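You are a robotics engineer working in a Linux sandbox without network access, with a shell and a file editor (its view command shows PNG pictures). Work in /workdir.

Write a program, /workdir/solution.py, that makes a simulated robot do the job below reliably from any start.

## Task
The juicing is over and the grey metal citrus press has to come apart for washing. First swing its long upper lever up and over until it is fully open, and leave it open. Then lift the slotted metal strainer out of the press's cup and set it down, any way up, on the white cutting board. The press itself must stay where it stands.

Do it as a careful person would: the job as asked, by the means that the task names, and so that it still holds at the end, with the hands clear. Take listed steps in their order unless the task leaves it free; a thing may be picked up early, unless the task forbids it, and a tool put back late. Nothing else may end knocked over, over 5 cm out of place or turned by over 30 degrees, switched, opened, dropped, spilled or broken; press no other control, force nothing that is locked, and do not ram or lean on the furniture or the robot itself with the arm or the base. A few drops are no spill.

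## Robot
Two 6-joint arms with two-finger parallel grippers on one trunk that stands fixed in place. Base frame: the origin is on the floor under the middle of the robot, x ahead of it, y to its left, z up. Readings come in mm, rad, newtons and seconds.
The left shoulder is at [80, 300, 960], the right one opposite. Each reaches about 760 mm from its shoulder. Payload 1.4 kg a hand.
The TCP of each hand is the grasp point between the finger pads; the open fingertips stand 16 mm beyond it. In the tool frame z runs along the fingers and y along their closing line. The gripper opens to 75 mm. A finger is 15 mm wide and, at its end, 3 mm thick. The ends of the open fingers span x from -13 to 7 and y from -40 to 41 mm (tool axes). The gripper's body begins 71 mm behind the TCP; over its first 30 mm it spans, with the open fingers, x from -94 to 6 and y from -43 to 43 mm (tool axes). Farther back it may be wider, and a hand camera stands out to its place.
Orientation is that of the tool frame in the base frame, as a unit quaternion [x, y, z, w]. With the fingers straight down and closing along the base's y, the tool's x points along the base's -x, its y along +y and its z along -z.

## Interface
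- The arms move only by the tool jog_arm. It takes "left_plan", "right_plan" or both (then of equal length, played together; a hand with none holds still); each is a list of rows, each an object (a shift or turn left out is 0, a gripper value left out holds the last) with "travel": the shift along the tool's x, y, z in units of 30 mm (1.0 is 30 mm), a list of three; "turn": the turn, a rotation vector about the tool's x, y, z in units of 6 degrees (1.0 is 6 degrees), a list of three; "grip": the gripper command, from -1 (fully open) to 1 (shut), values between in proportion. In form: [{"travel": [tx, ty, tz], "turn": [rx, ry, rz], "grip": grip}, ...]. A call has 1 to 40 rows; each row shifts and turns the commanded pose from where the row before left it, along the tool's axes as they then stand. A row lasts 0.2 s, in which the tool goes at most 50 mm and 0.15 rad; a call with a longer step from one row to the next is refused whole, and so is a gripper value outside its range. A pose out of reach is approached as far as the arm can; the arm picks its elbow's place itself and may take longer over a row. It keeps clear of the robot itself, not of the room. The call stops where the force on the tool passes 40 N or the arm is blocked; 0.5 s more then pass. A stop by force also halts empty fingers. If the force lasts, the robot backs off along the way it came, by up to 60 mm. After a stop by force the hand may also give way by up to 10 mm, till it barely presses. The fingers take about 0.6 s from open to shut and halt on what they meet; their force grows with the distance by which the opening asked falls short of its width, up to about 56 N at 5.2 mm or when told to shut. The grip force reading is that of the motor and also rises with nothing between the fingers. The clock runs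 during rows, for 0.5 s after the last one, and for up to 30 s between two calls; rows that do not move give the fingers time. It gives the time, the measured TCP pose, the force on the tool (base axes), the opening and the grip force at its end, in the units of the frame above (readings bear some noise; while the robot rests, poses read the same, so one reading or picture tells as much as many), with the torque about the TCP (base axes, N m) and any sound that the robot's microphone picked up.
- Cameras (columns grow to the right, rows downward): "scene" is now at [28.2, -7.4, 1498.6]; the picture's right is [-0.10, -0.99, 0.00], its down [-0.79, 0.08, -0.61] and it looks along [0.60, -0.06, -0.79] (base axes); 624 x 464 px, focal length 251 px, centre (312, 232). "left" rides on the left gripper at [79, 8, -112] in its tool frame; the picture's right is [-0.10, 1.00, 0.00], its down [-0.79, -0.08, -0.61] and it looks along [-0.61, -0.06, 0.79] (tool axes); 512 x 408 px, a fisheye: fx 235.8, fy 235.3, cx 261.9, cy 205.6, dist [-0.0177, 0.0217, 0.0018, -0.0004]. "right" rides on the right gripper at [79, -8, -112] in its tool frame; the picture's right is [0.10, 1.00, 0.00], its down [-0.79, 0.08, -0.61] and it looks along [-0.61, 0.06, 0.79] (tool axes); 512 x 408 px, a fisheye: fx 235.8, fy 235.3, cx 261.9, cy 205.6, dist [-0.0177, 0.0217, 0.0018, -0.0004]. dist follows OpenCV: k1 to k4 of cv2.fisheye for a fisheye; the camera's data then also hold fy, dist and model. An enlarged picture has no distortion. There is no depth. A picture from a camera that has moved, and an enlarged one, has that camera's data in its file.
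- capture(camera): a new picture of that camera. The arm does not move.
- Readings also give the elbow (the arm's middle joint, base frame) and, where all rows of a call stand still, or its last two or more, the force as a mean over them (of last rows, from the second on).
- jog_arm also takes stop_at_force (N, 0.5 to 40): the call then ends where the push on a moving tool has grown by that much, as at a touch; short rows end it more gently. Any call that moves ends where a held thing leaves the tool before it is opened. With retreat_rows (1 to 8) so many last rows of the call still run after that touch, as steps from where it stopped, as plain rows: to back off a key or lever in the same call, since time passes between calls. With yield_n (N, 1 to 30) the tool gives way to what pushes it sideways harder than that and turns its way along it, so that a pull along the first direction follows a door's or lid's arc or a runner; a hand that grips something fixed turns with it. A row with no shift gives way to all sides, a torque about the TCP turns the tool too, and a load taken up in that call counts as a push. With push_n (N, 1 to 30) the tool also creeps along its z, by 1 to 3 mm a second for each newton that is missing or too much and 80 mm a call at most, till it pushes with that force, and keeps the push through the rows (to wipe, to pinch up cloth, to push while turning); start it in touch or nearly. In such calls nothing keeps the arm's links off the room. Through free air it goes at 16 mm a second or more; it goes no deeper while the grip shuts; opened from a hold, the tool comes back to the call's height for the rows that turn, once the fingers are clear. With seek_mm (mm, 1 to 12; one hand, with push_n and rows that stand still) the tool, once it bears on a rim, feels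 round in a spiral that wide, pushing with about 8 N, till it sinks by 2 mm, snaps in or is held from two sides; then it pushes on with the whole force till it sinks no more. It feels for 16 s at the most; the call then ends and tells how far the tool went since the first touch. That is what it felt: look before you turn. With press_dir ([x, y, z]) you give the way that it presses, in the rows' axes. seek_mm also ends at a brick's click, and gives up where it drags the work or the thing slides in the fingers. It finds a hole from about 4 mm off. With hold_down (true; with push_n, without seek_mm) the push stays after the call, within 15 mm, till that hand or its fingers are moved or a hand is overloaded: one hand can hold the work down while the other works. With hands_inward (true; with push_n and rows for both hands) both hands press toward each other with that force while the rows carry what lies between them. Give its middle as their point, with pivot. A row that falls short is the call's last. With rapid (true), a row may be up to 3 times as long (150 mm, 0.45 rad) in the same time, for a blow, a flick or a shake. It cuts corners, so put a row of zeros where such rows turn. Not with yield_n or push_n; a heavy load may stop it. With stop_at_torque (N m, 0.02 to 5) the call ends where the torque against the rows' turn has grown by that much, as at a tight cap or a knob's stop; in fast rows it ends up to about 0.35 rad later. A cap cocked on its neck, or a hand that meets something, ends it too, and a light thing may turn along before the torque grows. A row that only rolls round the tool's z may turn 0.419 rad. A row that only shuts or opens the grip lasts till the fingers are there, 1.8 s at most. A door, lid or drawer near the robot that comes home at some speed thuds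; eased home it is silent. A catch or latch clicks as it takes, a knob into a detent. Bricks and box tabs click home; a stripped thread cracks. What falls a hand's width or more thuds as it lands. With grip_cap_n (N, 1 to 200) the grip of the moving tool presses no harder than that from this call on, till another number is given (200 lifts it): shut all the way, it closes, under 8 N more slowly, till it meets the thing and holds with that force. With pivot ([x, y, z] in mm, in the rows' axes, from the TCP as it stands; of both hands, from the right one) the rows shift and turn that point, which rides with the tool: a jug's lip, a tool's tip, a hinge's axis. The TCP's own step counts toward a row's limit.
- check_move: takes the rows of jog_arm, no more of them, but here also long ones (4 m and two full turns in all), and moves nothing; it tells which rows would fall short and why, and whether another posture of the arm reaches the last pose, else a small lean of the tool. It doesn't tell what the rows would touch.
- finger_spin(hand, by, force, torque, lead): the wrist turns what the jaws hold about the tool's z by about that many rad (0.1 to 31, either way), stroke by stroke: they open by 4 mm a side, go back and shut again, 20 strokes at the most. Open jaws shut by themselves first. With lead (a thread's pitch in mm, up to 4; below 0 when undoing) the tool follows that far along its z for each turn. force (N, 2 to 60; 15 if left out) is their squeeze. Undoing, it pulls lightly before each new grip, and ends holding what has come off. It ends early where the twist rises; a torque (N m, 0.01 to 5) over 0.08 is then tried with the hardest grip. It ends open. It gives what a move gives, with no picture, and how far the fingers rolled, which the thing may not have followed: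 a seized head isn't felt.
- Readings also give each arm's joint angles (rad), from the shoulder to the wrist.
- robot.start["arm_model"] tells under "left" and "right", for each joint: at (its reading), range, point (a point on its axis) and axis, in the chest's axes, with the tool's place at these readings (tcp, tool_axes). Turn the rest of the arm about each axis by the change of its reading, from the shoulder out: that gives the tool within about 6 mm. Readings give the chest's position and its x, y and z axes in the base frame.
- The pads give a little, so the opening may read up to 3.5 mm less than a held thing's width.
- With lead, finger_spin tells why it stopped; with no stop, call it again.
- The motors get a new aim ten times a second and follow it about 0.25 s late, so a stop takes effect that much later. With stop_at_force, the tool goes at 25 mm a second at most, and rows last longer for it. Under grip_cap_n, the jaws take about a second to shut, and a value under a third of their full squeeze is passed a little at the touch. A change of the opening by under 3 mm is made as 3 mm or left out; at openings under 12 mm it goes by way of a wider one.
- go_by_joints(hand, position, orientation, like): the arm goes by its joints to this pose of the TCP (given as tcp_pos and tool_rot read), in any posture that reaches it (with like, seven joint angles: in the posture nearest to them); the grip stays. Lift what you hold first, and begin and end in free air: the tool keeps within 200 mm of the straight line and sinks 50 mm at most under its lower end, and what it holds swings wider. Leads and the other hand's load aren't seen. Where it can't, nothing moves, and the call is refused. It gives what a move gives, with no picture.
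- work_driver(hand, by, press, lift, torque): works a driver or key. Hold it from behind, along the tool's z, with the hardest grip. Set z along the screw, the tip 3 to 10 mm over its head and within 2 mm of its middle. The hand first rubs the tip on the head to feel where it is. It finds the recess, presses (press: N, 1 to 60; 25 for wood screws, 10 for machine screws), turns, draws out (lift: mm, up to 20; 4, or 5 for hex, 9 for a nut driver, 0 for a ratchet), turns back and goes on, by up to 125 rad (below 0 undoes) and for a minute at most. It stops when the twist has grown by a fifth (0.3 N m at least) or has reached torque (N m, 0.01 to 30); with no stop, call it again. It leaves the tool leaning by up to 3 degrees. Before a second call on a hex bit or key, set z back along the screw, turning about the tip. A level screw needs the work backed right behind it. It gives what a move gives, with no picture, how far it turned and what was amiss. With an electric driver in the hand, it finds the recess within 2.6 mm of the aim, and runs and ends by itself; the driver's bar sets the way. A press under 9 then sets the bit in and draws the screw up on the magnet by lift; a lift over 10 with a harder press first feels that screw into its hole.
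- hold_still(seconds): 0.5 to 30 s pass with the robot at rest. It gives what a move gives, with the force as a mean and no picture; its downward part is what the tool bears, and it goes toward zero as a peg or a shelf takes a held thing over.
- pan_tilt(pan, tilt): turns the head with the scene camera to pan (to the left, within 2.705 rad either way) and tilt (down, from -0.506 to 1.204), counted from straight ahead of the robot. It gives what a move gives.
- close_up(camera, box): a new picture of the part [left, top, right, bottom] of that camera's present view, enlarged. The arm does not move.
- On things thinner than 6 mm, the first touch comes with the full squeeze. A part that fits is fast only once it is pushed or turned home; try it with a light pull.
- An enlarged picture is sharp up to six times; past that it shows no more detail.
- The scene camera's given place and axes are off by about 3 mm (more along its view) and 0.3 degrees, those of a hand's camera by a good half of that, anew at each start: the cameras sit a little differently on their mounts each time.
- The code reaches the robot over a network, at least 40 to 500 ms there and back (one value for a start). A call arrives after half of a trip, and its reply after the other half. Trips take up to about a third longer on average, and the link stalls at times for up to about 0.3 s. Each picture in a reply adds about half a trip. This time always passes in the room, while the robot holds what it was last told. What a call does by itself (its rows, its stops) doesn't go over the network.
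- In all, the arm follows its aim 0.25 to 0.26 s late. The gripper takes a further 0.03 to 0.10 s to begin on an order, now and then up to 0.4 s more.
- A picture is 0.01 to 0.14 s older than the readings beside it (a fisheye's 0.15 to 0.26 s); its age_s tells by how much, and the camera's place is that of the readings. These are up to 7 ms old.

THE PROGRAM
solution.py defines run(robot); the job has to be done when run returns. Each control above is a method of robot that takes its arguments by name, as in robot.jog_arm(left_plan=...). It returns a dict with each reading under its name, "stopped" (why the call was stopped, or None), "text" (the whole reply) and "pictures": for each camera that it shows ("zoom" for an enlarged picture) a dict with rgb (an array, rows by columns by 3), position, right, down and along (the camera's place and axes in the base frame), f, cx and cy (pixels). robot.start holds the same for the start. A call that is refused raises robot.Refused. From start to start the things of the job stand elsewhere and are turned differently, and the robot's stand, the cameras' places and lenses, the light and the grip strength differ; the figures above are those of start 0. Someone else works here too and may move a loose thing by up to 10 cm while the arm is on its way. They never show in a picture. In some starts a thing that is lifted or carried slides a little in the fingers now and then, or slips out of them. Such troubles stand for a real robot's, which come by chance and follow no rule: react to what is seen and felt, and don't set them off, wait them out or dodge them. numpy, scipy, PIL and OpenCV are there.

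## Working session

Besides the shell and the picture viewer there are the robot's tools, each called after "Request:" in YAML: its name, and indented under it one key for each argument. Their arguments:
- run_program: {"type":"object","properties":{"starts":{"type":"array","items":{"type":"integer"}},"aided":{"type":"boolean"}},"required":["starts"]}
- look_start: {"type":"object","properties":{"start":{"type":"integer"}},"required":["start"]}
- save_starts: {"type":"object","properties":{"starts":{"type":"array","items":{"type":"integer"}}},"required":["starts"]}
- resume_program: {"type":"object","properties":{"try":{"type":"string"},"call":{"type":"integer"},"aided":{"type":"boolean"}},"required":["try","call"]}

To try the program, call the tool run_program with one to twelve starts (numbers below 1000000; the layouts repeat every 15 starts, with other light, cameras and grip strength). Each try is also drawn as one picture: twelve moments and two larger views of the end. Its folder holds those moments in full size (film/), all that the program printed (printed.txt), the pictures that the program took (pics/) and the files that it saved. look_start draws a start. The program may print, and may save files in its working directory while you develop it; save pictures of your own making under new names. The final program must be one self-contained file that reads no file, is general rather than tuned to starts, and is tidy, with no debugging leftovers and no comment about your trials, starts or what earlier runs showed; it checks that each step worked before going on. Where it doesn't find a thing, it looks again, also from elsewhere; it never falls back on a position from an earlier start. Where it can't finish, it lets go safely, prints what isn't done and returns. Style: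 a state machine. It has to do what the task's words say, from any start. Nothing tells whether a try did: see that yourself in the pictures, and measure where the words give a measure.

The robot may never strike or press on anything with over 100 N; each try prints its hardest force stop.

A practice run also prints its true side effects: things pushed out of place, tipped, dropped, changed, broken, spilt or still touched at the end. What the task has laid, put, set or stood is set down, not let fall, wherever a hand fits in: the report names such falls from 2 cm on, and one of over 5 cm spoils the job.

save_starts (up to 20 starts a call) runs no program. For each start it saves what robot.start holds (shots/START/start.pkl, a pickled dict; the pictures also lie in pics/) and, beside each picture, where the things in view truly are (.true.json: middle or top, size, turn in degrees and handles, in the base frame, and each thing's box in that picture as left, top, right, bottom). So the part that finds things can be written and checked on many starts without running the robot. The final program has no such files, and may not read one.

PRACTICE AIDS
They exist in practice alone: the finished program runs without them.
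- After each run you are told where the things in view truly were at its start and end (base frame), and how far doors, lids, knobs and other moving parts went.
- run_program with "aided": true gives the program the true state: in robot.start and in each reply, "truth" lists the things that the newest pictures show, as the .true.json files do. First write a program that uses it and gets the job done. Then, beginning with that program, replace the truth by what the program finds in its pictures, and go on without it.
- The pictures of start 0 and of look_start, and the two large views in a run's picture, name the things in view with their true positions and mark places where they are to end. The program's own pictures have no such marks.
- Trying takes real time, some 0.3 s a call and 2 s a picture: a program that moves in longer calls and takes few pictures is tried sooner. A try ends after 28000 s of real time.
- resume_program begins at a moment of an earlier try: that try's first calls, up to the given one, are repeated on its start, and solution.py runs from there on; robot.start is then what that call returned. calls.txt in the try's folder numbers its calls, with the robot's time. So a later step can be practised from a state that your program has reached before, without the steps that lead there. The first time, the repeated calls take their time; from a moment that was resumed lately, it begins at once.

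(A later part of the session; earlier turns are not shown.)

```bash
cd /workdir/dev; cat build.sh d_log.py c_job.py
```

```text
#!/bin/bash
cd /workdir/dev; ./mk.sh
cat core.py c_job.py > full.py
if [ "$1" = final ]; then cp full.py ../solution.py; else cat full.py d_log.py > ../solution.py; fi
python -m py_compile ../solution.py


# ======== dev logging only ========
import time as _t, pickle as _pk, builtins as _b
np.set_printoptions(suppress=True,precision=1,linewidth=220)
_f=open('log.txt','w'); _S={'n':0,'pic':0,'fits':[]}
def _log(*a): _b.print(*a,file=_f,flush=True)
def print(*a): _b.print(*a); _log('PRINT',*a)
def _wrap(cls,name,fn):
    old=getattr(cls,name); setattr(cls,name,lambda s,*a,**k: fn(old,s,*a,**k))
def _call(old,s,control,**k):
    r=old(s,control,**k); _S['n']+=1; _S['link']=s
    if 'sound' in r['text'] or 'heard' in r['text']: _log('  SOUND',[l for l in r['text'].split('\n') if 'sound' in l or 'heard' in l])
    if r.get('pictures') and control in('capture','close_up'):
        _S['pic']+=1
        tr=[f"{t['name'][-8:]} {t.get('centre',t.get('top'))} "+(f"now {t['now']}" if 'now' in t else f"y{t.get('yaw')} t{t.get('tilt')}") for t in r.get('truth',[]) if 'press' in t['name'] or 'strainer' in t['name'] or t['name']=='board']
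        _log(f"#{_S['n']} pic{_S['pic']} {control} {k['camera']}",'; '.join(tr).replace('.0',''))
    return r
_wrap(Link,'call',_call)
def _jog(old,s,rows,**k):
    A=s.aim; t=old(s,rows,**k); M=s.pose; r=s.link.readings
    _log(f"#{_S['n']} {r['time']:.1f}s {s.side} {len(rows)}r",M[:3,3],'az %.0f dip %.0f'%(heading(M[:3,2]),-np.degrees(np.arcsin(M[2,2]))),'err',M[:3,3]-A[:3,3],'F',np.array(r[s.side+'_wrist_force']),'gap',s.gap,r[s.side+'_gripper_force'],t or '')
    return t
_wrap(Arm,'jog',_jog)
def _fit(old,s,shape,guess,frame,spread):
    T,sc=old(s,shape,guess,frame,spread); _S['fits'].append((_S['pic'],s.pose,s.f,s.middle,len(shape),guess,frame,spread,T,sc))
    _log('   fit n=%d sc %.2f'%(len(shape),sc),'d',apply(T,[60,0,70])-apply(guess,[60,0,70]),'rot',np.degrees(rotvec(T[:3,:3]@guess[:3,:3].T)))
    return T,sc
_wrap(View,'fit',_fit)
def _state(name):
    def f(old,s,*a,**k):
        _log('==',name); r=old(s,*a,**k)
        if name=='find_press': _log('   press',s.press[:3,3],'%.1f'%heading(s.press[:3,0]),'swing',s.swing)
        if name=='survey' and s.board.pose is not None: _log('   board',s.board.pose[:3,3],'%.0f'%heading(s.board.pose[:3,0]))
        if name=='carry': _log('   board',s.board.pose[:3,3],'%.0f'%heading(s.board.pose[:3,0]),'spot',s.board.free_spot(s.right.shoulder))
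        return r
    return f
for _n in [n for n in vars(Job) if n in('survey','find_press','fork_lever','swing_lever','grasp_hook','lift_out','carry','set_down','recover','find_strainer','pick_up','back_off','give_up','check_strainer')]: _wrap(Job,_n,_state(_n))
def _sp(old,s,arm,*a,**k):
    r=old(s,arm,*a,**k); _log('   tip',apply(inv(s.press)@arm.pose,[0,0,16])); return r
_wrap(Job,'sight_press',_sp)
def _sl(old,s,*a,**k):
    r=old(s,*a,**k); u=s.in_hand[:3,0]; _log('   in hand: tip',apply(inv(s.in_hand),[0,0,16]),'flat dip %.1f'%np.degrees(np.arctan2(-u[2],-u[0])),'side %.1f'%np.degrees(u[1])); return r
_wrap(Job,'sight_load',_sl)
_run=run
def run(robot):
    try: _run(robot)
    finally: _pk.dump(_S['fits'],open('fits.pkl','wb'))


# ---------------------------------------------------------------- the job

PARKED = {"left": pointing((300, 380, 1075), 15, 62), "right": pointing((250, -490, 1060), -45, 70)}
HEAD_POSES = [(-0.2, 0.82), (0.2, 0.9), (-0.6, 0.8)]
OPEN_ENOUGH = FULL_SWING - 3.5
FINGERTIP = 16
HOOK_GRIP = np.array([71.5, 0.0, 74.5])
AROUND_CUP = [(0, 45, 100), (0, -45, 100), (10, 40, 0), (10, -40, 0), (15, 0, 150), (120, 0, 30)]
AROUND_HANDLES = [(0, 45, 100), (0, -45, 100), (10, -40, 0), (65, 0, 125), (190, 45, 0), (190, -45, 0),
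                  (190, 0, 80)]
AROUND_STRAINER = list(product((10, 70), (-48, 48), (10, 92)))


def fork(swing, back=0):
    """The pose, in the press's frame, of fingers that lie on either side of the lever's grip."""
    dip = np.interp(swing, (0, 60), (10, 0))
    level = pointing((148, 8, HINGE[2]), 90, dip) @ spin("z", 90) @ shift(0, 0, -back)
    return spin("y", 7 - swing, HINGE) @ level


def pinch(place, dip, back=0):
    """The pose, in the strainer's frame, of fingers whose tips are at this place beside the hook."""
    return pointing(place, 180, dip) @ shift(0, 0, -FINGERTIP - back)


def raised(T, height):
    return shift(0, 0, height) @ T


def lowest(T, shape):
    return min(part[:, 2].min() for part in placed(T, shape))


class Job:
    """A state machine: each state is a method that gives the next one."""

    def __init__(self, robot):
        link = Link(robot)
        self.head, self.left, self.right = Head(link), Arm(link, "left"), Arm(link, "right")
        self.press, self.swing = None, 0.0
        self.board = Board()
        self.in_hand = None
        self.dip = None
        self.placed = False

    def run(self):
        state, visits = self.get_ready, Counter()
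        while state:
            visits[state.__name__] += 1
            if visits[state.__name__] > 4:
                break
            try:
                state = state()
            except Setback as setback:
                print(f"{state.__name__}: {setback}")
                state = None

    def park(self, arm):
        if apart(arm.pose, PARKED[arm.side])[0] > 25:
            if arm.pose[2, 3] < COUNTER_HEIGHT + 90:
                arm.move(raised(arm.aim, COUNTER_HEIGHT + 95 - arm.pose[2, 3]))
            arm.travel(PARKED[arm.side])

    def get_ready(self):
        for arm in (self.left, self.right):
            self.park(arm)
            arm.calibrate()
        return self.survey

    def find_press(self):
        known = [] if self.press is None else [apply(self.press, PRESS_MIDDLE)]
        for pan, tilt in HEAD_POSES:
            overview = self.head.overview(pan, tilt)
            for spot in known + dark_spots(overview, COUNTER_HEIGHT + PRESS_MIDDLE[2])[:8]:
                view = self.head.close_up(spot, 165)
                for _, guess in matches(view, BODY, PRESS_MIDDLE, spot, [shift(0, 0, COUNTER_HEIGHT)])[:1]:
                    press, swing, score = fit_press(view, guess)
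                    if score > 0.52:
                        place = view.on_level(view.project(press[:3, 3]), COUNTER_HEIGHT)
                        self.press, self.swing = pose(place) @ spin("z", heading(press[:3, 0])), swing
                        return
        raise Setback("the press is nowhere to be seen")

    def survey(self):
        self.find_press()
        if self.swing < OPEN_ENOUGH:
            return self.fork_lever
        if not self.board.find(self.head.view, COUNTER_HEIGHT + BOARD_THICKNESS, True):
            raise Setback("the board is nowhere to be seen")
        return None if self.placed else self.grasp_hook

    def sight_press(self, arm, around):
        """Renews the press's pose as this hand's camera sees it, which takes out the arm's own error."""
        view = arm.look_at(apply(self.press, around))
        shape = press_shape(self.swing) + HOOK
        press, score = view.fit(shape, self.press, arm.pose, (6, 6, 6, 3, 3, 3))
        if score < 0.42:
            raise Setback("the press is not where it was seen before")
        self.press = press

    def fork_lever(self):
        arm = self.left
        arm.set_gap(34)
        arm.travel(raised(self.press @ fork(self.swing, 75), 70))
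        self.sight_press(arm, AROUND_HANDLES)
        for back in (70, 40):
            arm.home_in(self.press @ fork(self.swing, back), step=20)
            self.sight_press(arm, AROUND_HANDLES)
        arm.home_in(self.press @ fork(self.swing))
        arm.set_gap(23)
        return self.swing_lever

    def swing_lever(self):
        arm, end = self.left, FULL_SWING - 1
        arm.move(*[self.press @ fork(swing) for swing in np.linspace(self.swing, end, 38)[1:]])
        arm.set_gap(55)
        arm.move(self.press @ fork(end, 50), raised(self.press @ fork(end, 100), 20), step=20)
        self.park(arm)
        return self.survey

    def grasp_hook(self):
        arm, self.dip = self.right, 22
        arm.set_gap(28)
        arm.travel(raised(self.press @ pinch(HOOK_GRIP, 15, 80), 55))
        self.sight_press(arm, AROUND_CUP)
        for back in (45, 20, 7):
            arm.home_in(self.press @ pinch(HOOK_GRIP, self.dip, back), step=15)
            self.sight_press(arm, AROUND_CUP)
        for _ in range(6):
            arm.home_in(self.press @ pinch(HOOK_GRIP, self.dip), step=5)
            self.sight_press(arm, AROUND_CUP)
            miss = apply(inv(self.press) @ arm.pose, (0, 0, FINGERTIP)) - HOOK_GRIP
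            if (np.abs(miss) < (1.0, 1.0, 1.5)).all():
                break
        arm.set_gap(0)
        if not 5 < arm.gap < 16:
            raise Setback("the fingers missed the hook")
        self.in_hand = inv(arm.pose) @ self.press
        return self.lift_out

    def lift_out(self):
        arm = self.right
        offset = arm.aim @ inv(arm.pose)
        way = [arm.first_in_reach((offset @ self.press @ pinch(HOOK_GRIP + (out, 0, up), dip)
                                   for dip in range(self.dip, 0, -2)), "the way out of the cup")
               for out, up in ((0, 12), (1, 32), (4, 52), (9, 72), (15, 100), (45, 115))]
        arm.move(*way, step=10)
        return self.carry

    def resting(self, spot, height):
        """The reachable hand pose that holds the strainer most nearly on its back, at this height."""
        arm = self.right
        up = self.in_hand[:3, 0]
        azimuth = heading(spot - arm.shoulder)
        flat = pointing((0, 0, 0), azimuth, np.degrees(np.arctan2(-up[2], -up[0])) - 2)
        flat = pose(spot - apply(flat @ self.in_hand, (10, 0, 56))) @ flat
        heel = apply(flat @ self.in_hand, (10, 0, 24))

        def leaning(degrees):
            T = turn(flat[:3, 1] * -np.radians(degrees), heel) @ flat
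            return raised(T, spot[2] + height - lowest(T @ self.in_hand, STRAINER))

        return arm.first_in_reach(map(leaning, range(0, 75, 2)), "the free spot on the board")

    def sight_load(self):
        """Renews the strainer's pose in the hand, in which it may have slid."""
        arm = self.right
        view = arm.look_at(apply(arm.pose @ self.in_hand, AROUND_STRAINER))
        tip = arm.pose @ shift(0, 0, FINGERTIP - 4)
        guesses = [tip @ spin("y", slide) @ inv(tip) @ arm.pose @ self.in_hand for slide in range(-8, 41, 8)]
        seen, score = max((view.fit(STRAINER, guess, tip, (2, 2, 2, 3, 4, 3)) for guess in guesses),
                          key=lambda f: f[1])
        if score > 0.45:
            self.in_hand = inv(arm.pose) @ seen

    def carry(self):
        arm = self.right
        arm.travel(self.resting(self.board.free_spot(arm.shoulder), 85), step=30)
        self.board.find(self.head.look(), self.board.pose[2, 3], False)
        self.sight_load()
        return self.set_down

    def set_down(self):
        arm = self.right
        spot = self.board.free_spot(arm.shoulder)
        goal = self.resting(spot, 0)
        arm.travel(self.resting(spot, 22), step=15)
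        arm.home_in(blend(self.resting(spot, 22), goal, 0.5), step=6)
        arm.home_in(raised(goal, -6), step=4)
        arm.set_gap(40)
        self.placed = True
        arm.travel(self.resting(spot, 50), step=15)
        self.park(arm)
        return self.survey


def run(robot):
    Job(robot).run()
```

```bash
cd /workdir/dev; cat c_arm.py c_geom.py
```

```text
# ---------------------------------------------------------------- the robot

class Setback(Exception):
    """A step did not go as planned."""


class Link:
    """The robot's controls and its newest readings."""

    def __init__(self, robot):
        self.robot, self.readings = robot, dict(robot.start)

    def call(self, control, **arguments):
        try:
            reply = getattr(self.robot, control)(**arguments)
        except self.robot.Refused as refusal:
            raise Setback(f"{control} was refused: {refusal}") from refusal
        self.readings.update(reply)
        return reply

    def close_up(self, camera, box):
        return self.call("close_up", camera=camera, box=[int(v) for v in box])["pictures"]["zoom"]


class Head:
    def __init__(self, link):
        self.link, self.view = link, None

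    def overview(self, pan, tilt):
        self.link.call("pan_tilt", pan=pan, tilt=tilt)
        return self.look()

    def look(self):
        self.view = View(self.link.call("capture", camera="scene")["pictures"]["scene"])
        return self.view

    def close_up(self, place, radius):
        """An enlarged picture of what lies within about this radius of a place."""
        depth = apply(inv(self.view.pose), place)[2]
        half = np.minimum(radius * self.view.f / depth, 200) * self.view.size / self.view.size[1]
        middle = np.clip(self.view.project(place), half, self.view.size - half - 1)
        return View(self.link.close_up("scene", [*(middle - half), *(middle + half)]))


class Kinematics:
    JOINTS = [0, 1, 3, 4, 5, 6]

    def __init__(self, model, chest):
        self.zero, self.range = (np.array(model[k])[self.JOINTS] for k in ("at", "range"))
        self.points = np.array(model["point"])[self.JOINTS] + chest
        self.axes = np.array([unit(model["axis"][j]) for j in self.JOINTS])
        axes = Rotation.from_matrix(np.array(model["tool_axes"]).T).as_matrix()
        self.tool = pose(np.array(model["tcp"]) + chest, axes)

    def forward(self, angles):
        """The tool's pose, and the point and the axis of each joint."""
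        T, points, axes = np.eye(4), [], []
        for point, axis, angle in zip(self.points, self.axes, angles - self.zero):
            points.append(apply(T, point))
            axes.append(T[:3, :3] @ axis)
            T = T @ turn(axis * angle, point)
        return T @ self.tool, np.array(points), np.array(axes)

    def solve(self, goal, angles, margin=0.06):
        """Joint angles for a tool pose, well within the joints' ranges, or None."""
        low, high = self.range[:, 0] + margin + [0, 0, 0.2, 0, 0, 0], self.range[:, 1] - margin
        for _ in range(30):
            T, points, axes = self.forward(angles)
            miss = np.r_[goal[:3, 3] - T[:3, 3], 200 * rotvec(goal[:3, :3] @ T[:3, :3].T)]
            if np.linalg.norm(miss) < 0.5:
                return angles
            J = np.r_[np.cross(axes, T[:3, 3] - points).T, 200 * axes.T]
            step = np.linalg.solve(J.T @ J + 100 * np.eye(6), J.T @ miss)
            angles = np.clip(angles + step * min(1, 0.4 / np.abs(step).max()), low, high)
        return None


class Arm:
    def __init__(self, link, side):
        self.link, self.side = link, side
        start = link.robot.start
        self.kinematics = Kinematics(start["arm_model"][side], np.array(start["chest position"]))
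        self.shoulder = self.kinematics.points[0]
        self.aim = self.pose
        self.fisheye = View(start["pictures"][side])
        self.camera = inv(self.pose) @ self.fisheye.pose
        self.mount = np.eye(4)

    @property
    def pose(self):
        readings = self.link.readings
        axes = Rotation.from_quat(readings[self.side + "_tool_rot"]).as_matrix()
        return pose(readings[self.side + "_tcp_pos"], axes)

    @property
    def gap(self):
        return self.link.readings[self.side + "_finger_gap"]

    @property
    def angles(self):
        return np.array(self.link.readings[self.side + "_joint angles"])[Kinematics.JOINTS]

    def reaches(self, goal):
        return self.kinematics.solve(goal, self.angles) is not None

    def first_in_reach(self, goals, what):
        goal = next(filter(self.reaches, goals), None)
        if goal is None:
            raise Setback(f"{what} is out of reach")
        return goal

    def jog(self, rows, **options):
        """Plays rows; gives why the arm did not get to their end, or None."""
        for first in range(0, len(rows), 40):
            reply = self.link.call("jog_arm", **{self.side + "_plan": rows[first:first + 40]}, **options)
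            if reply["stopped"] or "out of reach" in reply["text"]:
                self.aim = self.pose
                return reply["stopped"] or "a pose was out of reach"
        return None

    def attempt(self, *goals, step=40, **options):
        """Goes straight from goal to goal in steps of at most so many mm; gives what jog gives."""
        rows = []
        for goal in goals:
            distance, angle = apart(self.aim, goal)
            count = int(max(distance / step, angle / 7.5)) + 1
            way = [blend(self.aim, goal, k / count) for k in range(count + 1)]
            rows += [{"travel": (change[:3, 3] / 30).tolist(),
                      "turn": (np.degrees(rotvec(change[:3, :3])) / 6).tolist()}
                     for change in (inv(a) @ b for a, b in zip(way, way[1:]))]
            self.aim = goal
        return self.jog(rows + [{"travel": [0, 0, 0]}], **options)

    def move(self, *goals, **options):
        trouble = self.attempt(*goals, **options)
        if trouble:
            raise Setback(f"the {self.side} arm: {trouble}")

    def home_in(self, goal, step=10):
        """A short move that makes up for how far the soft arm rests off its command."""
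        self.move(self.aim @ inv(self.pose) @ goal, step=step)

    def travel(self, goal, step=40):
        """A long move through free air, on which all joints turn evenly."""
        start, end = self.angles, self.kinematics.solve(goal, self.angles, margin=0.02)
        if end is None:
            raise Setback(f"the {self.side} arm cannot get there")
        distance, angle = apart(self.pose, goal)
        count = int(max(distance / step, angle / 7.5) * 1.25) + 1
        way = [self.kinematics.forward(start + (end - start) * k / count)[0] for k in range(1, count)]
        self.move(*way, goal, step=step)

    def set_gap(self, gap):
        self.jog([{"grip": float(np.clip(1 - gap / 37.5, -1, 1))}] + [{"travel": [0, 0, 0]}] * 2)

    def close_up(self, points):
        """An enlarged picture of these points from the hand's camera."""
        p = apply(inv(self.pose @ self.camera), points)
        aside = np.linalg.norm(p[:, :2], axis=1, keepdims=True) + 1e-9
        pixels = self.fisheye.middle + self.fisheye.f * np.arctan2(aside, p[:, 2:]) * p[:, :2] / aside
        low = np.clip(pixels.min(0) - 15, (60, 20), (380, 300))
        high = np.clip(pixels.max(0) + 15, low + 80, (460, 390))
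        return View(self.link.close_up(self.side, [*low, *high]), self.mount)

    def look_at(self, points):
        view = self.close_up(points)
        view.hide(placed(self.pose, finger_parts(self.gap, 0, 3)))
        return view

    def calibrate(self):
        """Finds how the camera sits on its mount from where it sees the open fingers."""
        self.mount = np.eye(4)
        view = self.close_up(apply(self.pose, list(product([0], (-55, 55), (-25, 35)))))
        view.hide(placed(self.pose, finger_parts(self.gap, 2, 3)), 8)
        seen, score = view.fit(finger_parts(self.gap, 0, 2), self.pose, self.pose, (3, 3, 3, 0.1, 0.1, 0.1))
        if score > 0.5:
            self.mount = inv(view.pose) @ self.pose @ inv(seen) @ view.pose
        return score > 0.5
import cv2
import numpy as np
from scipy.spatial import ConvexHull, cKDTree
from scipy.spatial.transform import Rotation

UP = np.array([0.0, 0.0, 1.0])


# ---------------------------------------------------------------- geometry

def unit(v):
    return np.asarray(v, float) / np.linalg.norm(v)


def pose(place=(0, 0, 0), axes=np.eye(3)):
    T = np.eye(4)
    T[:3, :3], T[:3, 3] = axes, place
    return T


def shift(x, y, z):
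    return pose((x, y, z))


def turn(vector, about=(0, 0, 0)):
    """The turn by a rotation vector (rad) about a point."""
    R = cv2.Rodrigues(np.asarray(vector, float))[0]
    return pose(about - R @ about, R)


def spin(axis, degrees, about=(0, 0, 0)):
    return turn(np.radians(degrees) * np.eye(3)["xyz".index(axis)], about)


def inv(T):
    return pose(-T[:3, :3].T @ T[:3, 3], T[:3, :3].T)


def apply(T, points):
    return np.asarray(points, float) @ T[:3, :3].T + T[:3, 3]


def rotvec(R):
    return Rotation.from_matrix(R).as_rotvec()


def heading(v):
    return float(np.degrees(np.arctan2(v[1], v[0])))


def pointing(place, azimuth, dip):
    """A tool pose with level jaws, the camera beneath, that points along azimuth and dips."""
    return pose(place) @ spin("z", azimuth) @ spin("y", 90 + dip)


def blend(A, B, share):
    R = A[:3, :3] @ turn(share * rotvec(A[:3, :3].T @ B[:3, :3]))[:3, :3]
    return pose(A[:3, 3] + share * (B[:3, 3] - A[:3, 3]), R)


def apart(A, B):
    """Distance (mm) and angle (degrees) between two poses."""
    angle = np.linalg.norm(rotvec(A[:3, :3].T @ B[:3, :3]))
    return float(np.linalg.norm(A[:3, 3] - B[:3, 3])), float(np.degrees(angle))


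# ---------------------------------------------------------------- shapes
# A shape is a list of convex parts. A part is the hull of some ellipsoids, each given as
# (x, y, z, rx, ry, rz) in mm, and everything is mirrored in the plane y = 0.

def unit_ball():
    k = np.arange(130) + 0.5
    h, phi = 1 - 2 * k / len(k), np.pi * (1 + 5 ** 0.5) * k
    t = np.linspace(0, 2 * np.pi, 40, endpoint=False)
    ring = np.c_[np.cos(t), np.sin(t), 0 * t]
    spiral = np.c_[np.sqrt(1 - h * h) * np.cos(phi), h, np.sqrt(1 - h * h) * np.sin(phi)]
    return np.vstack([spiral] + [np.roll(ring, i, axis=1) for i in range(3)])


def solid(nodes, pair=False):
    """One hull across the mirror plane or, as a pair, one on either side of it."""
    half = np.vstack([np.array(n[:3]) + unit_ball() * n[3:] for n in nodes])
    halves = [half, half * [1, -1, 1]]
    return [p[ConvexHull(p).vertices] for p in (halves if pair else [np.vstack(halves)])]


def chain(nodes, pair=False):
    return [p for i in range(len(nodes) - 1) for p in solid(nodes[i:i + 2], pair)]


def placed(T, shape):
    return [apply(T, part) for part in shape]
```

```bash
cd /workdir/dev; cat c_press.py c_vision.py c_find.py
```

```text
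# The press's frame lies on the counter under the hinge, x along the handles, y along the hinge.
# The strainer's frame is that of the press while it sits in the cup.
HINGE = (0, 0, 92)
FULL_SWING = 143
BODY = (solid(CUP) + solid(CHEEK, pair=True) + solid(ROLLER) + solid(LEG, pair=True)
        + chain(HANDLE) + chain(ARCH, pair=True) + solid(TOE, pair=True))
SHUT_LEVER = chain(LEVER) + placed(spin("y", 163, HINGE), solid(PLATE))
HOOK = chain(TAB)
SCOOP = (solid(SHELL[0:4], pair=True) + solid(SHELL[2:7], pair=True)
         + solid(SHELL[3:4] + SHELL[5:13], pair=True) + solid(SHELL[10:15])
         + solid([SHELL[i] for i in (4, 6, 9, 12, 14, 15)]))
STRAINER = SCOOP + chain(FLANGE, pair=True) + solid(PEG, pair=True) + HOOK
PRESS_MIDDLE = np.array([30.0, 0.0, 72.0])
STRAINER_MIDDLE = np.array([38.0, 0.0, 54.0])
BOARD_SIZE = np.array([380.0, 260.0])
BOARD_THICKNESS = 11
COUNTER_HEIGHT = 910


def press_shape(swing):
    return BODY + placed(spin("y", -swing, HINGE), SHUT_LEVER)


def finger_parts(gap, first, last):
    """Both fingers in the tool's frame, between two of their four cross sections."""
    nodes = [(x, y + gap / 2, z, 0.5, 0.5, 0.5) for x, y, z in FINGER]
    return [p for i in range(first, last) for p in solid(nodes[4 * i:4 * i + 8], pair=True)]


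# ---------------------------------------------------------------- pictures

class View:
    """A pinhole picture with its camera, and the fitting of shapes to the edges in it."""

    def __init__(self, picture, mount=np.eye(4)):
        self.rgb = np.asarray(picture["rgb"])
        self.size = np.array(self.rgb.shape[1::-1])
        self.f, self.middle = picture["f"], np.array([picture["cx"], picture["cy"]])
        axes = Rotation.from_matrix(np.c_[picture["right"], picture["down"], picture["along"]])
        self.pose = pose(picture["position"], axes.as_matrix()) @ mount
        self.hidden = np.zeros(self.rgb.shape[:2], bool)

    def project(self, points):
        p = apply(inv(self.pose), points)
        return self.middle + self.f * p[..., :2] / np.maximum(p[..., 2:], 1e-3)

    def on_level(self, pixels, height):
        """The points at this height that the pixels show."""
        flat = (np.asarray(pixels, float) - self.middle) / self.f
        rays = np.concatenate([flat, np.ones_like(flat[..., :1])], -1) @ self.pose[:3, :3].T
        eye = self.pose[:3, 3]
        return eye + rays * ((height - eye[2]) / np.minimum(rays[..., 2:], -1e-3))

    def in_front(self, shape):
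        return [p for p in shape if ((p - self.pose[:3, 3]) @ self.pose[:3, 2]).min() > 15]

    def mask(self, shape):
        mask = np.zeros(self.rgb.shape[:2], np.uint8)
        for part in self.in_front(shape):
            hull = cv2.convexHull(self.project(part).astype(np.float32))
            cv2.fillConvexPoly(mask, np.round((hull - 0.5) * 16).astype(np.int32), 1, shift=4)
        return mask > 0

    def hide(self, shape, margin=5):
        grown = cv2.dilate(self.mask(shape).astype(np.uint8), np.ones((2 * margin + 1,) * 2))
        self.hidden |= grown > 0

    def outline(self, shape, step):
        """Points on the shape's visible silhouette, with their outward normals in the picture."""
        points, normals = [np.zeros((0, 3))], [np.zeros((0, 2))]
        for part in self.in_front(shape):
            uv = self.project(part)
            a = cv2.convexHull(uv.astype(np.float32), returnPoints=False)[:, 0]
            b = np.roll(a, -1)
            side = uv[b] - uv[a]
            length = np.linalg.norm(side, axis=1) + 1e-9
            run = np.r_[0, np.cumsum(length)]
            at = np.arange(step / 2, min(run[-1], 5000), step)
            i = np.searchsorted(run, at) - 1
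            share = ((at - run[i]) / length[i])[:, None]
            points.append(part[a[i]] * (1 - share) + part[b[i]] * share)
            normals.append(np.c_[side[i, 1], -side[i, 0]] / length[i, None])
        points, normals = np.vstack(points), np.vstack(normals)
        uv, covered = self.project(points), self.mask(shape) | self.hidden
        keep = (uv > 3).all(1) & (uv < self.size - 3).all(1)
        for reach in (1.5, 4):
            q = np.clip(uv + normals * reach, 0, self.size - 1).astype(int)
            keep &= ~covered[q[:, 1], q[:, 0]]
        return points[keep], normals[keep]

    @cached_property
    def tone(self):
        """Brightness with a little of the warm tint that sets the counter off from metal."""
        root = np.sqrt(self.rgb.astype(np.float32) + 4)
        root /= np.percentile(root.reshape(-1, 3), 75, axis=0).astype(np.float32)
        return cv2.GaussianBlur(root @ np.float32([1, 0.5, -0.5]), (0, 0), 0.8)

    @cached_property
    def edge_distance(self):
        """For each of 16 gradient directions, every pixel's distance to such an edge."""
        gx, gy = (cv2.Sobel(self.tone, cv2.CV_32F, *d) * 500 for d in ((1, 0), (0, 1)))
        edge = cv2.Canny(gx.astype(np.int16), gy.astype(np.int16), 48, 88, L2gradient=True) > 0
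        angle = np.arctan2(gy, gx)
        masks = [edge & (np.cos(angle - k * np.pi / 8) > 0.946) for k in range(16)]
        return np.array([cv2.distanceTransform((~m).astype(np.uint8), cv2.DIST_L2, 3) for m in masks])

    def agreement(self, uv, normals, reach):
        """How well outlines (the last axes) lie on edges; a bright inside counts half."""
        k = np.round(np.arctan2(normals[..., 1], normals[..., 0]) * 8 / np.pi).astype(int)
        x, y = (np.clip(uv[..., i], 0, self.size[i] - 1).astype(int) for i in range(2))
        dark = 1 - self.edge_distance[k % 16, y, x] / reach
        bright = 1 - self.edge_distance[(k + 8) % 16, y, x] / reach
        return np.maximum(np.maximum(dark, bright / 2), 0).mean(-1)

    def edge_offsets(self, uv, normals, reach):
        """Distance along each normal to the likeliest edge, and that edge's strength."""
        s = np.arange(-reach - 1, reach + 1.01, 0.5)
        profile = 0
        for k in (-1.5, 0, 1.5):
            start = uv + k * np.c_[-normals[:, 1], normals[:, 0]] - 0.5
            q = (start[:, None] + normals[:, None] * s[:, None]).astype(np.float32)
            profile = profile + cv2.remap(self.tone, q, None, cv2.INTER_LINEAR,
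                                          borderMode=cv2.BORDER_REPLICATE) / 3
        rise, s = profile[:, 4:] - profile[:, :-4], s[2:-2]
        rise = np.maximum(rise, -rise / 2)
        i = np.clip((rise * np.exp(-(s / reach) ** 2)).argmax(1), 1, len(s) - 2)
        a, b, c = (rise[np.arange(len(i)), i + k] for k in (-1, 0, 1))
        return s[i] + np.clip((a - c) / np.minimum(a - 2 * b + c, -1e-6), -2, 2) / 4, b

    def flow(self, points, frame):
        """How far each point moves in the picture per shift along and turn about a frame's axes."""
        p = apply(inv(self.pose), points)
        axes = self.pose[:3, :3].T
        by_shift = (axes[:2] - (p[:, :2] / p[:, 2:])[..., None] * axes[2]) * (self.f / p[:, 2, None, None])
        by_turn = np.cross((points - frame[:3, 3])[:, None], by_shift)
        return np.concatenate([by_shift @ frame[:3, :3], by_turn @ frame[:3, :3]], -1)

    def score(self, shape):
        """The share of the shape's outline that lies on an edge."""
        points, normals = self.outline(shape, 4)
        if len(points) < 20:
            return 0.0
        offset, strength = self.edge_offsets(self.project(points), normals, 4)
        return float(np.mean(np.exp(-(offset / 1.5) ** 2) * np.clip(strength / 0.04, 0, 1)))

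    def fit(self, shape, guess, frame, spread):
        """The pose of a shape near a guess, and its score.

        spread tells how far the guess may be off along (mm) and about (degrees) the frame's axes.
        """
        spread = np.r_[spread[:3], np.radians(spread[3:])]

        def moved(change):
            return frame @ pose(change[:3]) @ turn(change[3:]) @ inv(frame) @ guess

        def merit(change):
            return self.score(placed(moved(change), shape)) - 0.003 * np.sum((change / spread) ** 2)

        change = np.zeros(6)
        for reaches in ((14, 10, 7, 5), (6, 4, 3, 2)):
            points, normals = self.outline(placed(moved(change), shape), 9)
            if len(points) < 12:
                return guess, 0.0
            rivals = self.search(points, normals, frame, change, spread, reaches)
            change = max((self.settle(shape, moved, frame, c, spread) for c in rivals), key=merit)
        return moved(change), self.score(placed(moved(change), shape))

    def search(self, points, normals, frame, start, spread, reaches):
        """Anneals a swarm of pose changes on the edge maps; gives the best few that differ."""
        random = np.random.default_rng(0)
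        uv, flow = self.project(points), self.flow(points, frame)
        motion = np.einsum("nij,nik->jk", flow, flow) / len(points)

        def steps(pixels, count):
            cover = np.linalg.inv(motion * 6 / pixels ** 2 + np.diag(1 / spread ** 2))
            return random.normal(size=(count, 6)) @ np.linalg.cholesky(cover).T

        swarm = start + steps(reaches[0] ** 2 / 1.5, 5000) * 1.3
        for reach in reaches:
            merit = self.agreement(uv + np.einsum("nij,kj->kni", flow, swarm - start), normals, reach)
            best = swarm[np.argsort(0.004 * ((swarm / spread) ** 2).sum(1) - merit)[:40]]
            swarm = np.vstack([best, np.repeat(best, 35, 0) + steps(0.7 * reach, 1400)])
        rivals = []
        for change in best:
            if len(rivals) < 3 and all((change - c) @ motion @ (change - c) > 12 for c in rivals):
                rivals.append(change)
        return rivals

    def settle(self, shape, moved, frame, change, spread):
        """Draws the outline onto the nearest edges by robust least squares."""
        for reach in (8, 6, 4, 3):
            points, normals = self.outline(placed(moved(change), shape), 5)
            if len(points) < 12:
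                break
            offset, strength = self.edge_offsets(self.project(points), normals, reach)
            slope = np.einsum("ni,nij->nj", normals, self.flow(points, frame))
            step = np.zeros(6)
            for _ in range(6):
                miss = (offset - slope @ step) * 3 / reach
                weight = np.clip(strength / 0.08, 0, 1) ** 2 / (1 + miss ** 2) ** 2 / 4
                step = np.linalg.solve(slope.T @ (slope * weight[:, None]) + np.diag(1 / spread ** 2),
                                       slope.T @ (weight * offset) - change / spread ** 2)
            change = change + step
        return change


# ---------------------------------------------------------------- finding things

CELL = 4
GRID = np.stack(np.meshgrid(np.arange(240.0, 900, CELL), np.arange(-760.0, 600, CELL), indexing="ij"), -1)


def from_above(view, height):
    """Maps of the level at this height: how light (log) and how bluish each cell of GRID looks."""
    pixels = view.project(np.dstack([GRID, np.full(GRID.shape[:2], height)])) - 0.5
    rgb = cv2.remap(view.rgb, pixels.astype(np.float32), None, cv2.INTER_LINEAR,
                    borderMode=cv2.BORDER_REPLICATE)
    rgb = cv2.GaussianBlur(rgb.astype(np.float32) + 8, (0, 0), 0.8)
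    return np.log(rgb.mean(-1)), np.log(rgb[..., 2] / rgb[..., 0])


def darkness(light):
    """How much darker each cell is than what lies all around it."""
    return cv2.morphologyEx(light, cv2.MORPH_BLACKHAT, np.ones((140 // CELL,) * 2))


def dark_spots(view, height):
    """The places of fist-sized dark grey things at about this height, the likeliest first."""
    light, blue = from_above(view, height)
    grey = np.abs(blue - np.median(blue[light > np.median(light)]) - 0.1) < 0.4
    weight = cv2.GaussianBlur(np.minimum(darkness(light), 1) * grey, (0, 0), 22 / CELL)
    peaks = np.argwhere((weight == cv2.dilate(weight, np.ones((15, 15)))) & (weight > 0.25))
    return [np.r_[GRID[i, j], height] for i, j in sorted(peaks, key=lambda p: -weight[tuple(p)])]


def matches(view, shape, middle, spot, stances):
    """Tries a shape in each stance and heading around a spot; gives (merit, pose), best first."""
    span = 30 * view.f / np.linalg.norm(spot - view.pose[:3, 3])
    offsets = np.stack(np.meshgrid(*[np.linspace(-span, span, 25)] * 2), -1).reshape(-1, 1, 2)
    found = []
    for stance, yaw in product(stances, range(0, 360, 6)):
        T = spin("z", yaw) @ stance
        height = apply(T, middle)[2]
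        centre = view.on_level(view.project(spot), height)
        T = pose(centre - apply(T, middle)) @ T
        points, normals = view.outline(placed(T, shape), span / 5)
        if len(points) > 12:
            merit = view.agreement(view.project(points) + offsets, normals, span / 7)
            best = view.on_level(view.project(centre) + offsets[merit.argmax(), 0], height)
            found.append((merit.max(), pose(best - centre) @ T))
    return sorted(found, key=lambda f: -f[0])


def fit_press(view, guess):
    """The press's pose, its lever's swing and their score, from a close-up of the scene."""
    def fit(swing, press):
        for spread in ((10, 10, 3, 0.3, 0.3, 4), (5, 5, 3, 0.3, 0.3, 2)):
            press, score = view.fit(press_shape(swing), press, press @ pose(PRESS_MIDDLE), spread)
        return press, swing, score

    at_stop = max((fit(swing, guess) for swing in (0, FULL_SWING)), key=lambda f: f[2])
    press, swing = at_stop[0], lever_swing(view, at_stop[0])
    return max(at_stop, fit(swing, press), key=lambda f: f[2]) if abs(swing - at_stop[1]) > 2 else at_stop


def lever_swing(view, press):
    """How far the lever is swung open, in degrees."""
    def merit(swing, reach):
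        points, normals = view.outline(placed(press, press_shape(swing)), 5)
        return view.agreement(view.project(points), normals, reach) * len(points) ** 0.3

    rough = max(np.linspace(0, FULL_SWING, 48), key=lambda swing: merit(swing, 7))
    return float(max(np.clip(rough + np.arange(-3, 3.1, 0.5), 0, FULL_SWING), key=lambda swing: merit(swing, 3)))


class Board:
    """The cutting board's pose, and the points of it that something else takes up."""

    def __init__(self):
        self.pose, self.taken = None, np.zeros((0, 2))

    def find(self, view, height, in_full_view):
        light, blue = from_above(view, height)
        match, place, yaw = self.match(blue + 0.3 * light)
        if match < 0.3:
            return False
        if self.pose is not None:
            yaw += 180 * round((heading(self.pose[:3, 0]) - yaw) / 180)
        self.pose = pose(np.r_[place, height]) @ spin("z", yaw)
        cells = (GRID - place) @ self.pose[:2, :2]
        inside = (np.abs(cells) < BOARD_SIZE / 2 - 10).all(-1)
        taken = blue < np.median(blue[inside]) - 0.5
        if in_full_view:
            self.taken = cells[inside & (taken | (darkness(light) > 0.6))]
        else:
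            self.taken = np.vstack([self.taken, cells[inside & taken]])
        return True

    @staticmethod
    def match(paleness):
        """The best score, middle and heading of a board-sized rectangle that is paler inside."""
        slope = np.dstack([cv2.Sobel(paleness, cv2.CV_32F, *d) for d in ((0, 1), (1, 0))])
        slope /= np.linalg.norm(slope, axis=-1, keepdims=True) + 0.08
        span = np.arange(-60, 61) * CELL
        cells = np.stack(np.meshgrid(span, span, indexing="ij"), -1)
        found = []
        for yaw in range(0, 180, 2):
            axes = spin("z", yaw)[:2, :2]
            beyond = np.abs(cells @ axes) - BOARD_SIZE / 2
            rim = np.exp(-(beyond / 5) ** 2) * (beyond[..., ::-1] < -12)
            inward = (-np.sign(cells @ axes) * rim) @ axes.T / rim.sum()
            score = sum(cv2.filter2D(slope[..., i], -1, inward[..., i], borderType=cv2.BORDER_CONSTANT)
                        for i in range(2))
            found.append((score.max(), GRID.reshape(-1, 2)[score.argmax()], yaw))
        return max(found, key=lambda f: f[0])

    def margin(self, points):
        """How far points lie inside the board's edge."""
        return (BOARD_SIZE / 2 - np.abs(apply(inv(self.pose), points)[..., :2])).min(-1)

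    def room(self, points):
        """How far points lie from the board's edge and from what is on it."""
        if not len(self.taken):
            return self.margin(points)
        nearest = cKDTree(self.taken).query(apply(inv(self.pose), points)[..., :2])[0]
        return np.minimum(self.margin(points), nearest)

    def free_spot(self, shoulder):
        """Of the roomiest spots, the one nearest to the arm."""
        xs, ys = (np.arange(-side / 2, side / 2, 5) for side in BOARD_SIZE)
        spots = apply(self.pose, [(x, y, 0) for x, y in product(xs, ys)])
        merit = np.minimum(self.room(spots), 85) - 0.1 * np.linalg.norm(spots - shoulder, axis=1)
        return spots[merit.argmax()]
```

```bash
cd /workdir/dev; python - <<'E'
s=open('d_log.py').read()
s=s.replace("""    old=getattr(cls,name); setattr(cls,name,lambda s,*a,**k: fn(old,s,*a,**k))""",
"""    old=getattr(cls,name)
    def w(s,*a,**k): return fn(old,s,*a,**k)
    w.__name__=name; setattr(cls,name,w)""")
open('d_log.py','w').write(s)
E
./build.sh; cat mk.sh; cat t_press.py t_rest.py
```

```text
#!/bin/bash
cd /workdir/dev
(printf 'from collections import Counter\nfrom functools import cached_property\nfrom itertools import product\n\n'; cat c_geom.py t_press.py t_rest.py c_press.py c_vision.py c_find.py c_arm.py) > core.py
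CUP = [
    (6.1, 32.5, 10, 2.7, 4.9, 2.8), (27.9, 18.1, 18.5, 19.6, 17.4, 12.3),
    (30.5, 2.1, 25.7, 24.4, 20, 14.1), (33.5, 16.8, 48.1, 21.6, 22, 10), (36, 2, 48, 23, 20, 10),
    (36.5, 20.1, 78.2, 24.4, 25.2, 1.9), (40.4, 2.3, 79.4, 25.4, 25.1, 1.9),
    (1, 38.6, 78.5, 2.2, 3.1, 3.4)]
CHEEK = [
    (0, 43.3, 92, 8.6, 1.9, 7.1), (22.9, 40.2, 79.2, 4.6, 0.8, 4.9),
    (2.4, 38.9, 53.6, 3.3, 2.7, 4.1)]
ROLLER = [
    (0, 38.2, 92, 6.7, 2, 6), (5.5, 35.8, 94.7, 5.1, 2, 5.6)]
LEG = [
    (9, 33.9, 2.6, 7, 5.8, 3), (8.9, 34, 15, 6.5, 4.7, 4.2)]
HANDLE = [
    (59.5, 2.5, 51.8, 4.5, 3.3, 20.7), (72.2, 2.5, 46.5, 4.6, 3, 12),
    (87.6, 2.3, 40.8, 5, 3.2, 6.8), (106.3, 3, 35.4, 6, 1.8, 4.1),
    (130.4, 4.8, 31.1, 5.2, 3.7, 4.8), (153.7, 5.8, 31.6, 5.8, 3.8, 4.9),
    (172, 4.2, 32.8, 4, 3.5, 3.6)]
ARCH = [
    (178.5, 2.9, 31.6, 5.7, 6.5, 6.7), (180.1, 14.7, 27.7, 5.4, 6.4, 4.4),
    (180.8, 24.8, 19.1, 5.1, 5.2, 4.7), (181, 33.3, 11, 5.8, 5, 5)]
TOE = [
    (182, 37.9, 6.5, 9, 9.7, 6.5)]
TAB = [
    (62.6, 5.8, 81.5, 1.2, 1.6, 2.3), (71.3, 4.1, 81, 1.9, 1, 0.7),
    (77.1, 4.7, 75.9, 0.7, 1.1, 0.6), (77.2, 3.1, 68.7, 1.2, 0.7, 1.6)]
LEVER = [
    (20.9, 4.2, 83, 10.7, 2.2, 10.8), (38.6, 4.6, 102.6, 8.8, 1.6, 10.5),
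    (52, 4.7, 111.1, 10, 1, 10.5), (64.2, 5, 114.5, 11.3, 0.6, 9.7),
    (76.1, 4.6, 110.1, 8.8, 1.8, 9.4), (92.4, 5.1, 95, 7.6, 2.3, 7.7),
    (105.7, 5.4, 85.6, 7.3, 3, 5.9), (124.7, 6.2, 79.7, 5.8, 3.3, 5.1),
    (151.3, 7.8, 75.6, 5.8, 3.2, 4.6), (168, 7.4, 73.6, 5.2, 3, 4.4),
    (182.5, 3.2, 72.5, 3.6, 4, 3.9)]
PLATE = [
    (-7.2, 34.7, 99.8, 2.5, 2.6, 3.3), (-4.6, 1.6, 123.5, 3.1, 29.9, 28)]
SHELL = [
    (10.3, 42.4, 89.3, 0.5, 0.5, 1.1), (19.1, 42.2, 89.7, 0.8, 0.5, 0.5),
    (11, 41.6, 84.6, 1.1, 0.6, 5.5), (36.7, 41.2, 80.4, 0.7, 0.6, 1.3),
    (14.5, 31.8, 26.3, 2.8, 0.5, 0.7), (33.5, 30, 46.3, 4, 2, 6),
    (24.6, 30.4, 29.7, 8.7, 2.5, 3.9), (50.1, 30.2, 81, 6.3, 6.1, 0.7),
    (43.6, 23.8, 49.3, 7.6, 4.8, 10.5), (32.5, 22.9, 32.5, 9.7, 10.3, 4.7),
    (56.6, 12.1, 80.4, 5.3, 4.4, 0.5), (48.7, 12, 52.2, 6.8, 7.6, 8.9),
    (38.2, 18, 38.3, 10.8, 13.5, 4.9), (58.8, 1.6, 80.8, 4.3, 2, 0.9),
    (44.5, 5, 47.1, 8.8, 2, 11.8), (15.8, 11.8, 24.7, 3.7, 5.1, 0.5)]
FLANGE = [
    (40.5, 41.5, 81.8, 1.5, 3.6, 1.3), (51.5, 37, 81.3, 4.6, 4.2, 1.3),
    (58.8, 25.4, 81.3, 3.9, 4.2, 1.3), (62.7, 14.1, 81.3, 2.7, 4.2, 1.3),
    (63.1, 0, 81.3, 4.1, 4.2, 1.3)]
PEG = [
    (16.8, 13.8, 12.9, 1.9, 2, 0.5), (17.1, 13.8, 23.2, 2.3, 2.4, 1)]
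FINGER = [
    (-3.5, 0.6, 16), (6.2, 0.7, 15.9), (-4.5, 2.5, 15.5), (6.6, 2.5, 16.1), (-12.6, 0.6, 7.1),
    (7.4, 0.3, 7), (-12, 6, 5), (6.3, 7, -7.8), (-36.6, 0.8, -25), (7, 0.5, -25),
    (-24.9, 18.2, -25), (5, 14.7, -25), (-75, 0.5, -60), (7, 0.5, -60), (-60, 34, -60),
    (5, 30, -60)]
```

Request:
run_program:
  starts: [3]
  aided: true

```text
start 3: the program ran to its end; ended at 72 s after 41 calls; force stops 0; side effects: strainer was dropped, not set down; slotted strainer was let fall 5 cm into its place; picture: runs/011_start3/film.png
truly, at the start (base frame, mm): citrus press lever middle [576.0, 65.0, 994.0], turned to 143.0 degrees (shut 143.0, open 0.0); slotted strainer middle [578.0, 73.0, 962.0], turned 63.0 degrees; board top [560.0, -324.0, 921.0], turned 90.0 degrees; seasoning sachet middle [474.0, 270.0, 915.0], turned -140.0 degrees; lemon half middle [480.0, -324.0, 937.0]; right front ring knob middle [190.0, 477.0, 840.0], turned to 0.0 degrees (shut 0.0, open 180.0); lemon middle [500.0, -414.0, 949.0], turned 120.0 degrees; plastic board middle [560.0, -324.0, 915.0], turned 90.0 degrees; dark blue dishcloth middle [504.0, 487.0, 919.0], its own corners [[648.0, 481.0, 914.0], [532.0, 625.0, 916.0], [368.0, 490.0, 913.0], [474.0, 356.0, 918.0]], 82% lying open; avocado chunk middle [581.0, 275.0, 932.0]; avocado chunk middle [584.0, 310.0, 936.0]; tomato piece middle [591.0, 266.0, 944.0]; tablespoon middle [574.0, 265.0, 972.0], turned -11.0 degrees; avocado chunk middle [600.0, 348.0, 934.0]; avocado chunk middle [611.0, 284.0, 937.0]; tomato piece middle [609.0, 273.0, 953.0]
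truly, at the end (base frame, mm): citrus press lever middle [615.0, 146.0, 1040.0], turned to -0.0 degrees (shut 143.0, open 0.0); slotted strainer middle [579.0, 73.0, 963.0], turned 67.0 degrees; board top [560.0, -324.0, 921.0], turned 90.0 degrees; citrus press middle [560.0, 31.0, 960.0], turned 64.0 degrees; seasoning sachet middle [474.0, 270.0, 915.0], turned -140.0 degrees; tablespoon middle [574.0, 265.0, 972.0], turned -11.0 degrees; right front ring knob middle [190.0, 477.0, 840.0], turned to 0.0 degrees (shut 0.0, open 180.0); dark blue dishcloth middle [504.0, 487.0, 919.0], its own corners [[648.0, 481.0, 914.0], [532.0, 625.0, 916.0], [368.0, 490.0, 913.0], [474.0, 356.0, 918.0]], 82% lying open; peeled avocado half middle [628.0, 248.0, 929.0]; avocado chunk middle [581.0, 275.0, 932.0]; right rear ring knob middle [125.0, 477.0, 840.0], turned to 0.0 degrees (shut 0.0, open 180.0); tomato piece middle [612.0, 292.0, 955.0]; avocado chunk middle [611.0, 284.0, 937.0]; peeled avocado half middle [692.0, 247.0, 929.0]; peeled avocado half middle [681.0, 285.0, 950.0]; avocado chunk middle [584.0, 310.0, 936.0]
truly, parts that move: citrus press lever turns from 143 (shut) to 0 (open) degrees: 143 at the start, -0 to 143 on the way, -0 at the end; right front ring knob turns from 0 (shut) to 180 (open) degrees: 0 at the start, 0 to 0 on the way, 0 at the end; bowl cupboard drawer slides from 0 (shut) to 380 (open) mm: 0 at the start, 0 to 0 on the way, 0 at the end; right rear ring knob turns from 0 (shut) to 180 (open) degrees: 0 at the start, 0 to 0 on the way, 0 at the end
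lift_out: the right arm: stopped in row 17 (right hand): the held thing left the tool; the commanded pose is now the measured one
```

```bash
cd /workdir; sed -n '/== grasp_hook/,$p' runs/011_start3/log.txt | cut -c1-230; ls runs/011_start3/pics
```

```text
== grasp_hook
#27 50.4s right 3r [ 249.  -488.9 1055.7] az -46 dip 71 err [-1.   1.1 -4.3] F [ 0.4  0.6 -1.2] gap 28.3 0.0 
#28 55.3s right 21r [ 529.6  -41.3 1063.1] az 64 dip 16 err [-1.7 -2.6 -1.2] F [-4.1 -1.1 -1.8] gap 28.3 0.0 
#29 pic11 close_up right ss lever [615, 146, 1040] now -0; strainer [578, 73, 962] y64 t0; board [560, -324, 921] y90 tNone; us press [560, 31, 960] y64 t0
   fit n=34 sc 0.54 d [-2.6  4.9  5.2] rot [ 1.  -1.  -0.3]
   tip [153.6   5.2 145.7]
#30 57.8s right 6r [ 543.9    0.5 1014.8] az 65 dip 20 err [-1.4 -1.2  2.2] F [-5.  -2.4 -0.9] gap 28.3 0.0 
#31 pic12 close_up right ss lever [615, 146, 1040] now -0; strainer [578, 73, 962] y64 t0; board [560, -324, 921] y90 tNone; us press [560, 31, 960] y64 t0
   fit n=34 sc 0.53 d [-1.   0.8  0.1] rot [-0.2  0.2  0.1]
   tip [111.6   0.7  95. ]
#32 59.8s right 3r [ 552.4   19.5 1002.3] az 65 dip 21 err [-1.5 -2.2  2.1] F [-5.3 -3.2 -0.8] gap 28.3 0.0 
#33 pic13 close_up right ss lever [615, 146, 1040] now -0; strainer [578, 73, 962] y64 t0; board [560, -324, 921] y90 tNone; us press [560, 31, 960] y64 t0
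   fit n=34 sc 0.53 d [ 1.3  2.9 -1.3] rot [-0.2  0.5 -0.1]
   tip [94.4  0.2 82.9]
#34 61.6s right 3r [559.3  34.4 996.4] az 65 dip 21 err [-1.5 -2.3  1.8] F [-5.6 -3.2 -0.9] gap 28.3 0.1 
#35 pic14 close_up right ss lever [615, 146, 1040] now -0; strainer [578, 73, 962] y64 t0; board [560, -324, 921] y90 tNone; us press [560, 31, 960] y64 t0
   fit n=34 sc 0.53 d [-1.2 -1.1 -0.2] rot [-0.2 -0.3  0.1]
   tip [76.5  0.7 77. ]
#36 63.6s right 3r [561.4  39.4 995.4] az 65 dip 21 err [-0.9 -2.2  3.1] F [-4.7 -2.6 -1.3] gap 28.3 0.0 
#37 pic15 close_up right ss lever [615, 146, 1040] now -0; strainer [578, 73, 962] y64 t0; board [560, -324, 921] y90 tNone; us press [560, 31, 960] y64 t0
   fit n=34 sc 0.59 d [0.9 1.2 0.5] rot [ 0.5  0.2 -0.1]
   tip [72.6  0.1 75.5]
#38 65.2s right 2r [562.1  40.7 994.7] az 65 dip 21 err [-0.5 -2.   3.5] F [-6.6 -3.6 -1.5] gap 28.3 0.1 
#39 pic16 close_up right ss lever [615, 146, 1040] now -0; strainer [578, 73, 962] y64 t0; board [560, -324, 921] y90 tNone; us press [560, 31, 960] y64 t0
   fit n=34 sc 0.57 d [-0.2 -0.4 -0.1] rot [-0. -0. -0.]
   tip [70.7  0.3 74.9]
#40 67.3s right 3r [562.2  41.  994.3] az 64 dip 21 err [-0.4 -1.7  3.1] F [-5.1 -3.8  0.3] gap 10.4 50.2 
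== lift_out
#41 71.7s right 19r [ 552.5   16.3 1097.9] az 64 dip 21 err [ 9.6 16.3 -7.9] F [ 0.   0.6 -0.1] gap 0.0 34.3 stopped in row 17 (right hand): the held thing left the tool; the commanded pose is now the measured one
PRINT lift_out: the right arm: stopped in row 17 (right hand): the held thing left the tool; the commanded pose is now the measured one
000_left.json
000_left.png
000_right.json
000_right.png
000_scene.json
000_scene.png
003_zoom.json
003_zoom.png
007_zoom.json
007_zoom.png
009_scene.json
009_scene.png
010_zoom.json
010_zoom.png
011_zoom.json
011_zoom.png
016_zoom.json
016_zoom.png
018_zoom.json
018_zoom.png
020_zoom.json
020_zoom.png
031_scene.json
031_scene.png
032_zoom.json
032_zoom.png
036_zoom.json
036_zoom.png
038_zoom.json
038_zoom.png
040_zoom.json
040_zoom.png
043_zoom.json
043_zoom.png
045_zoom.json
045_zoom.png
047_zoom.json
047_zoom.png
```

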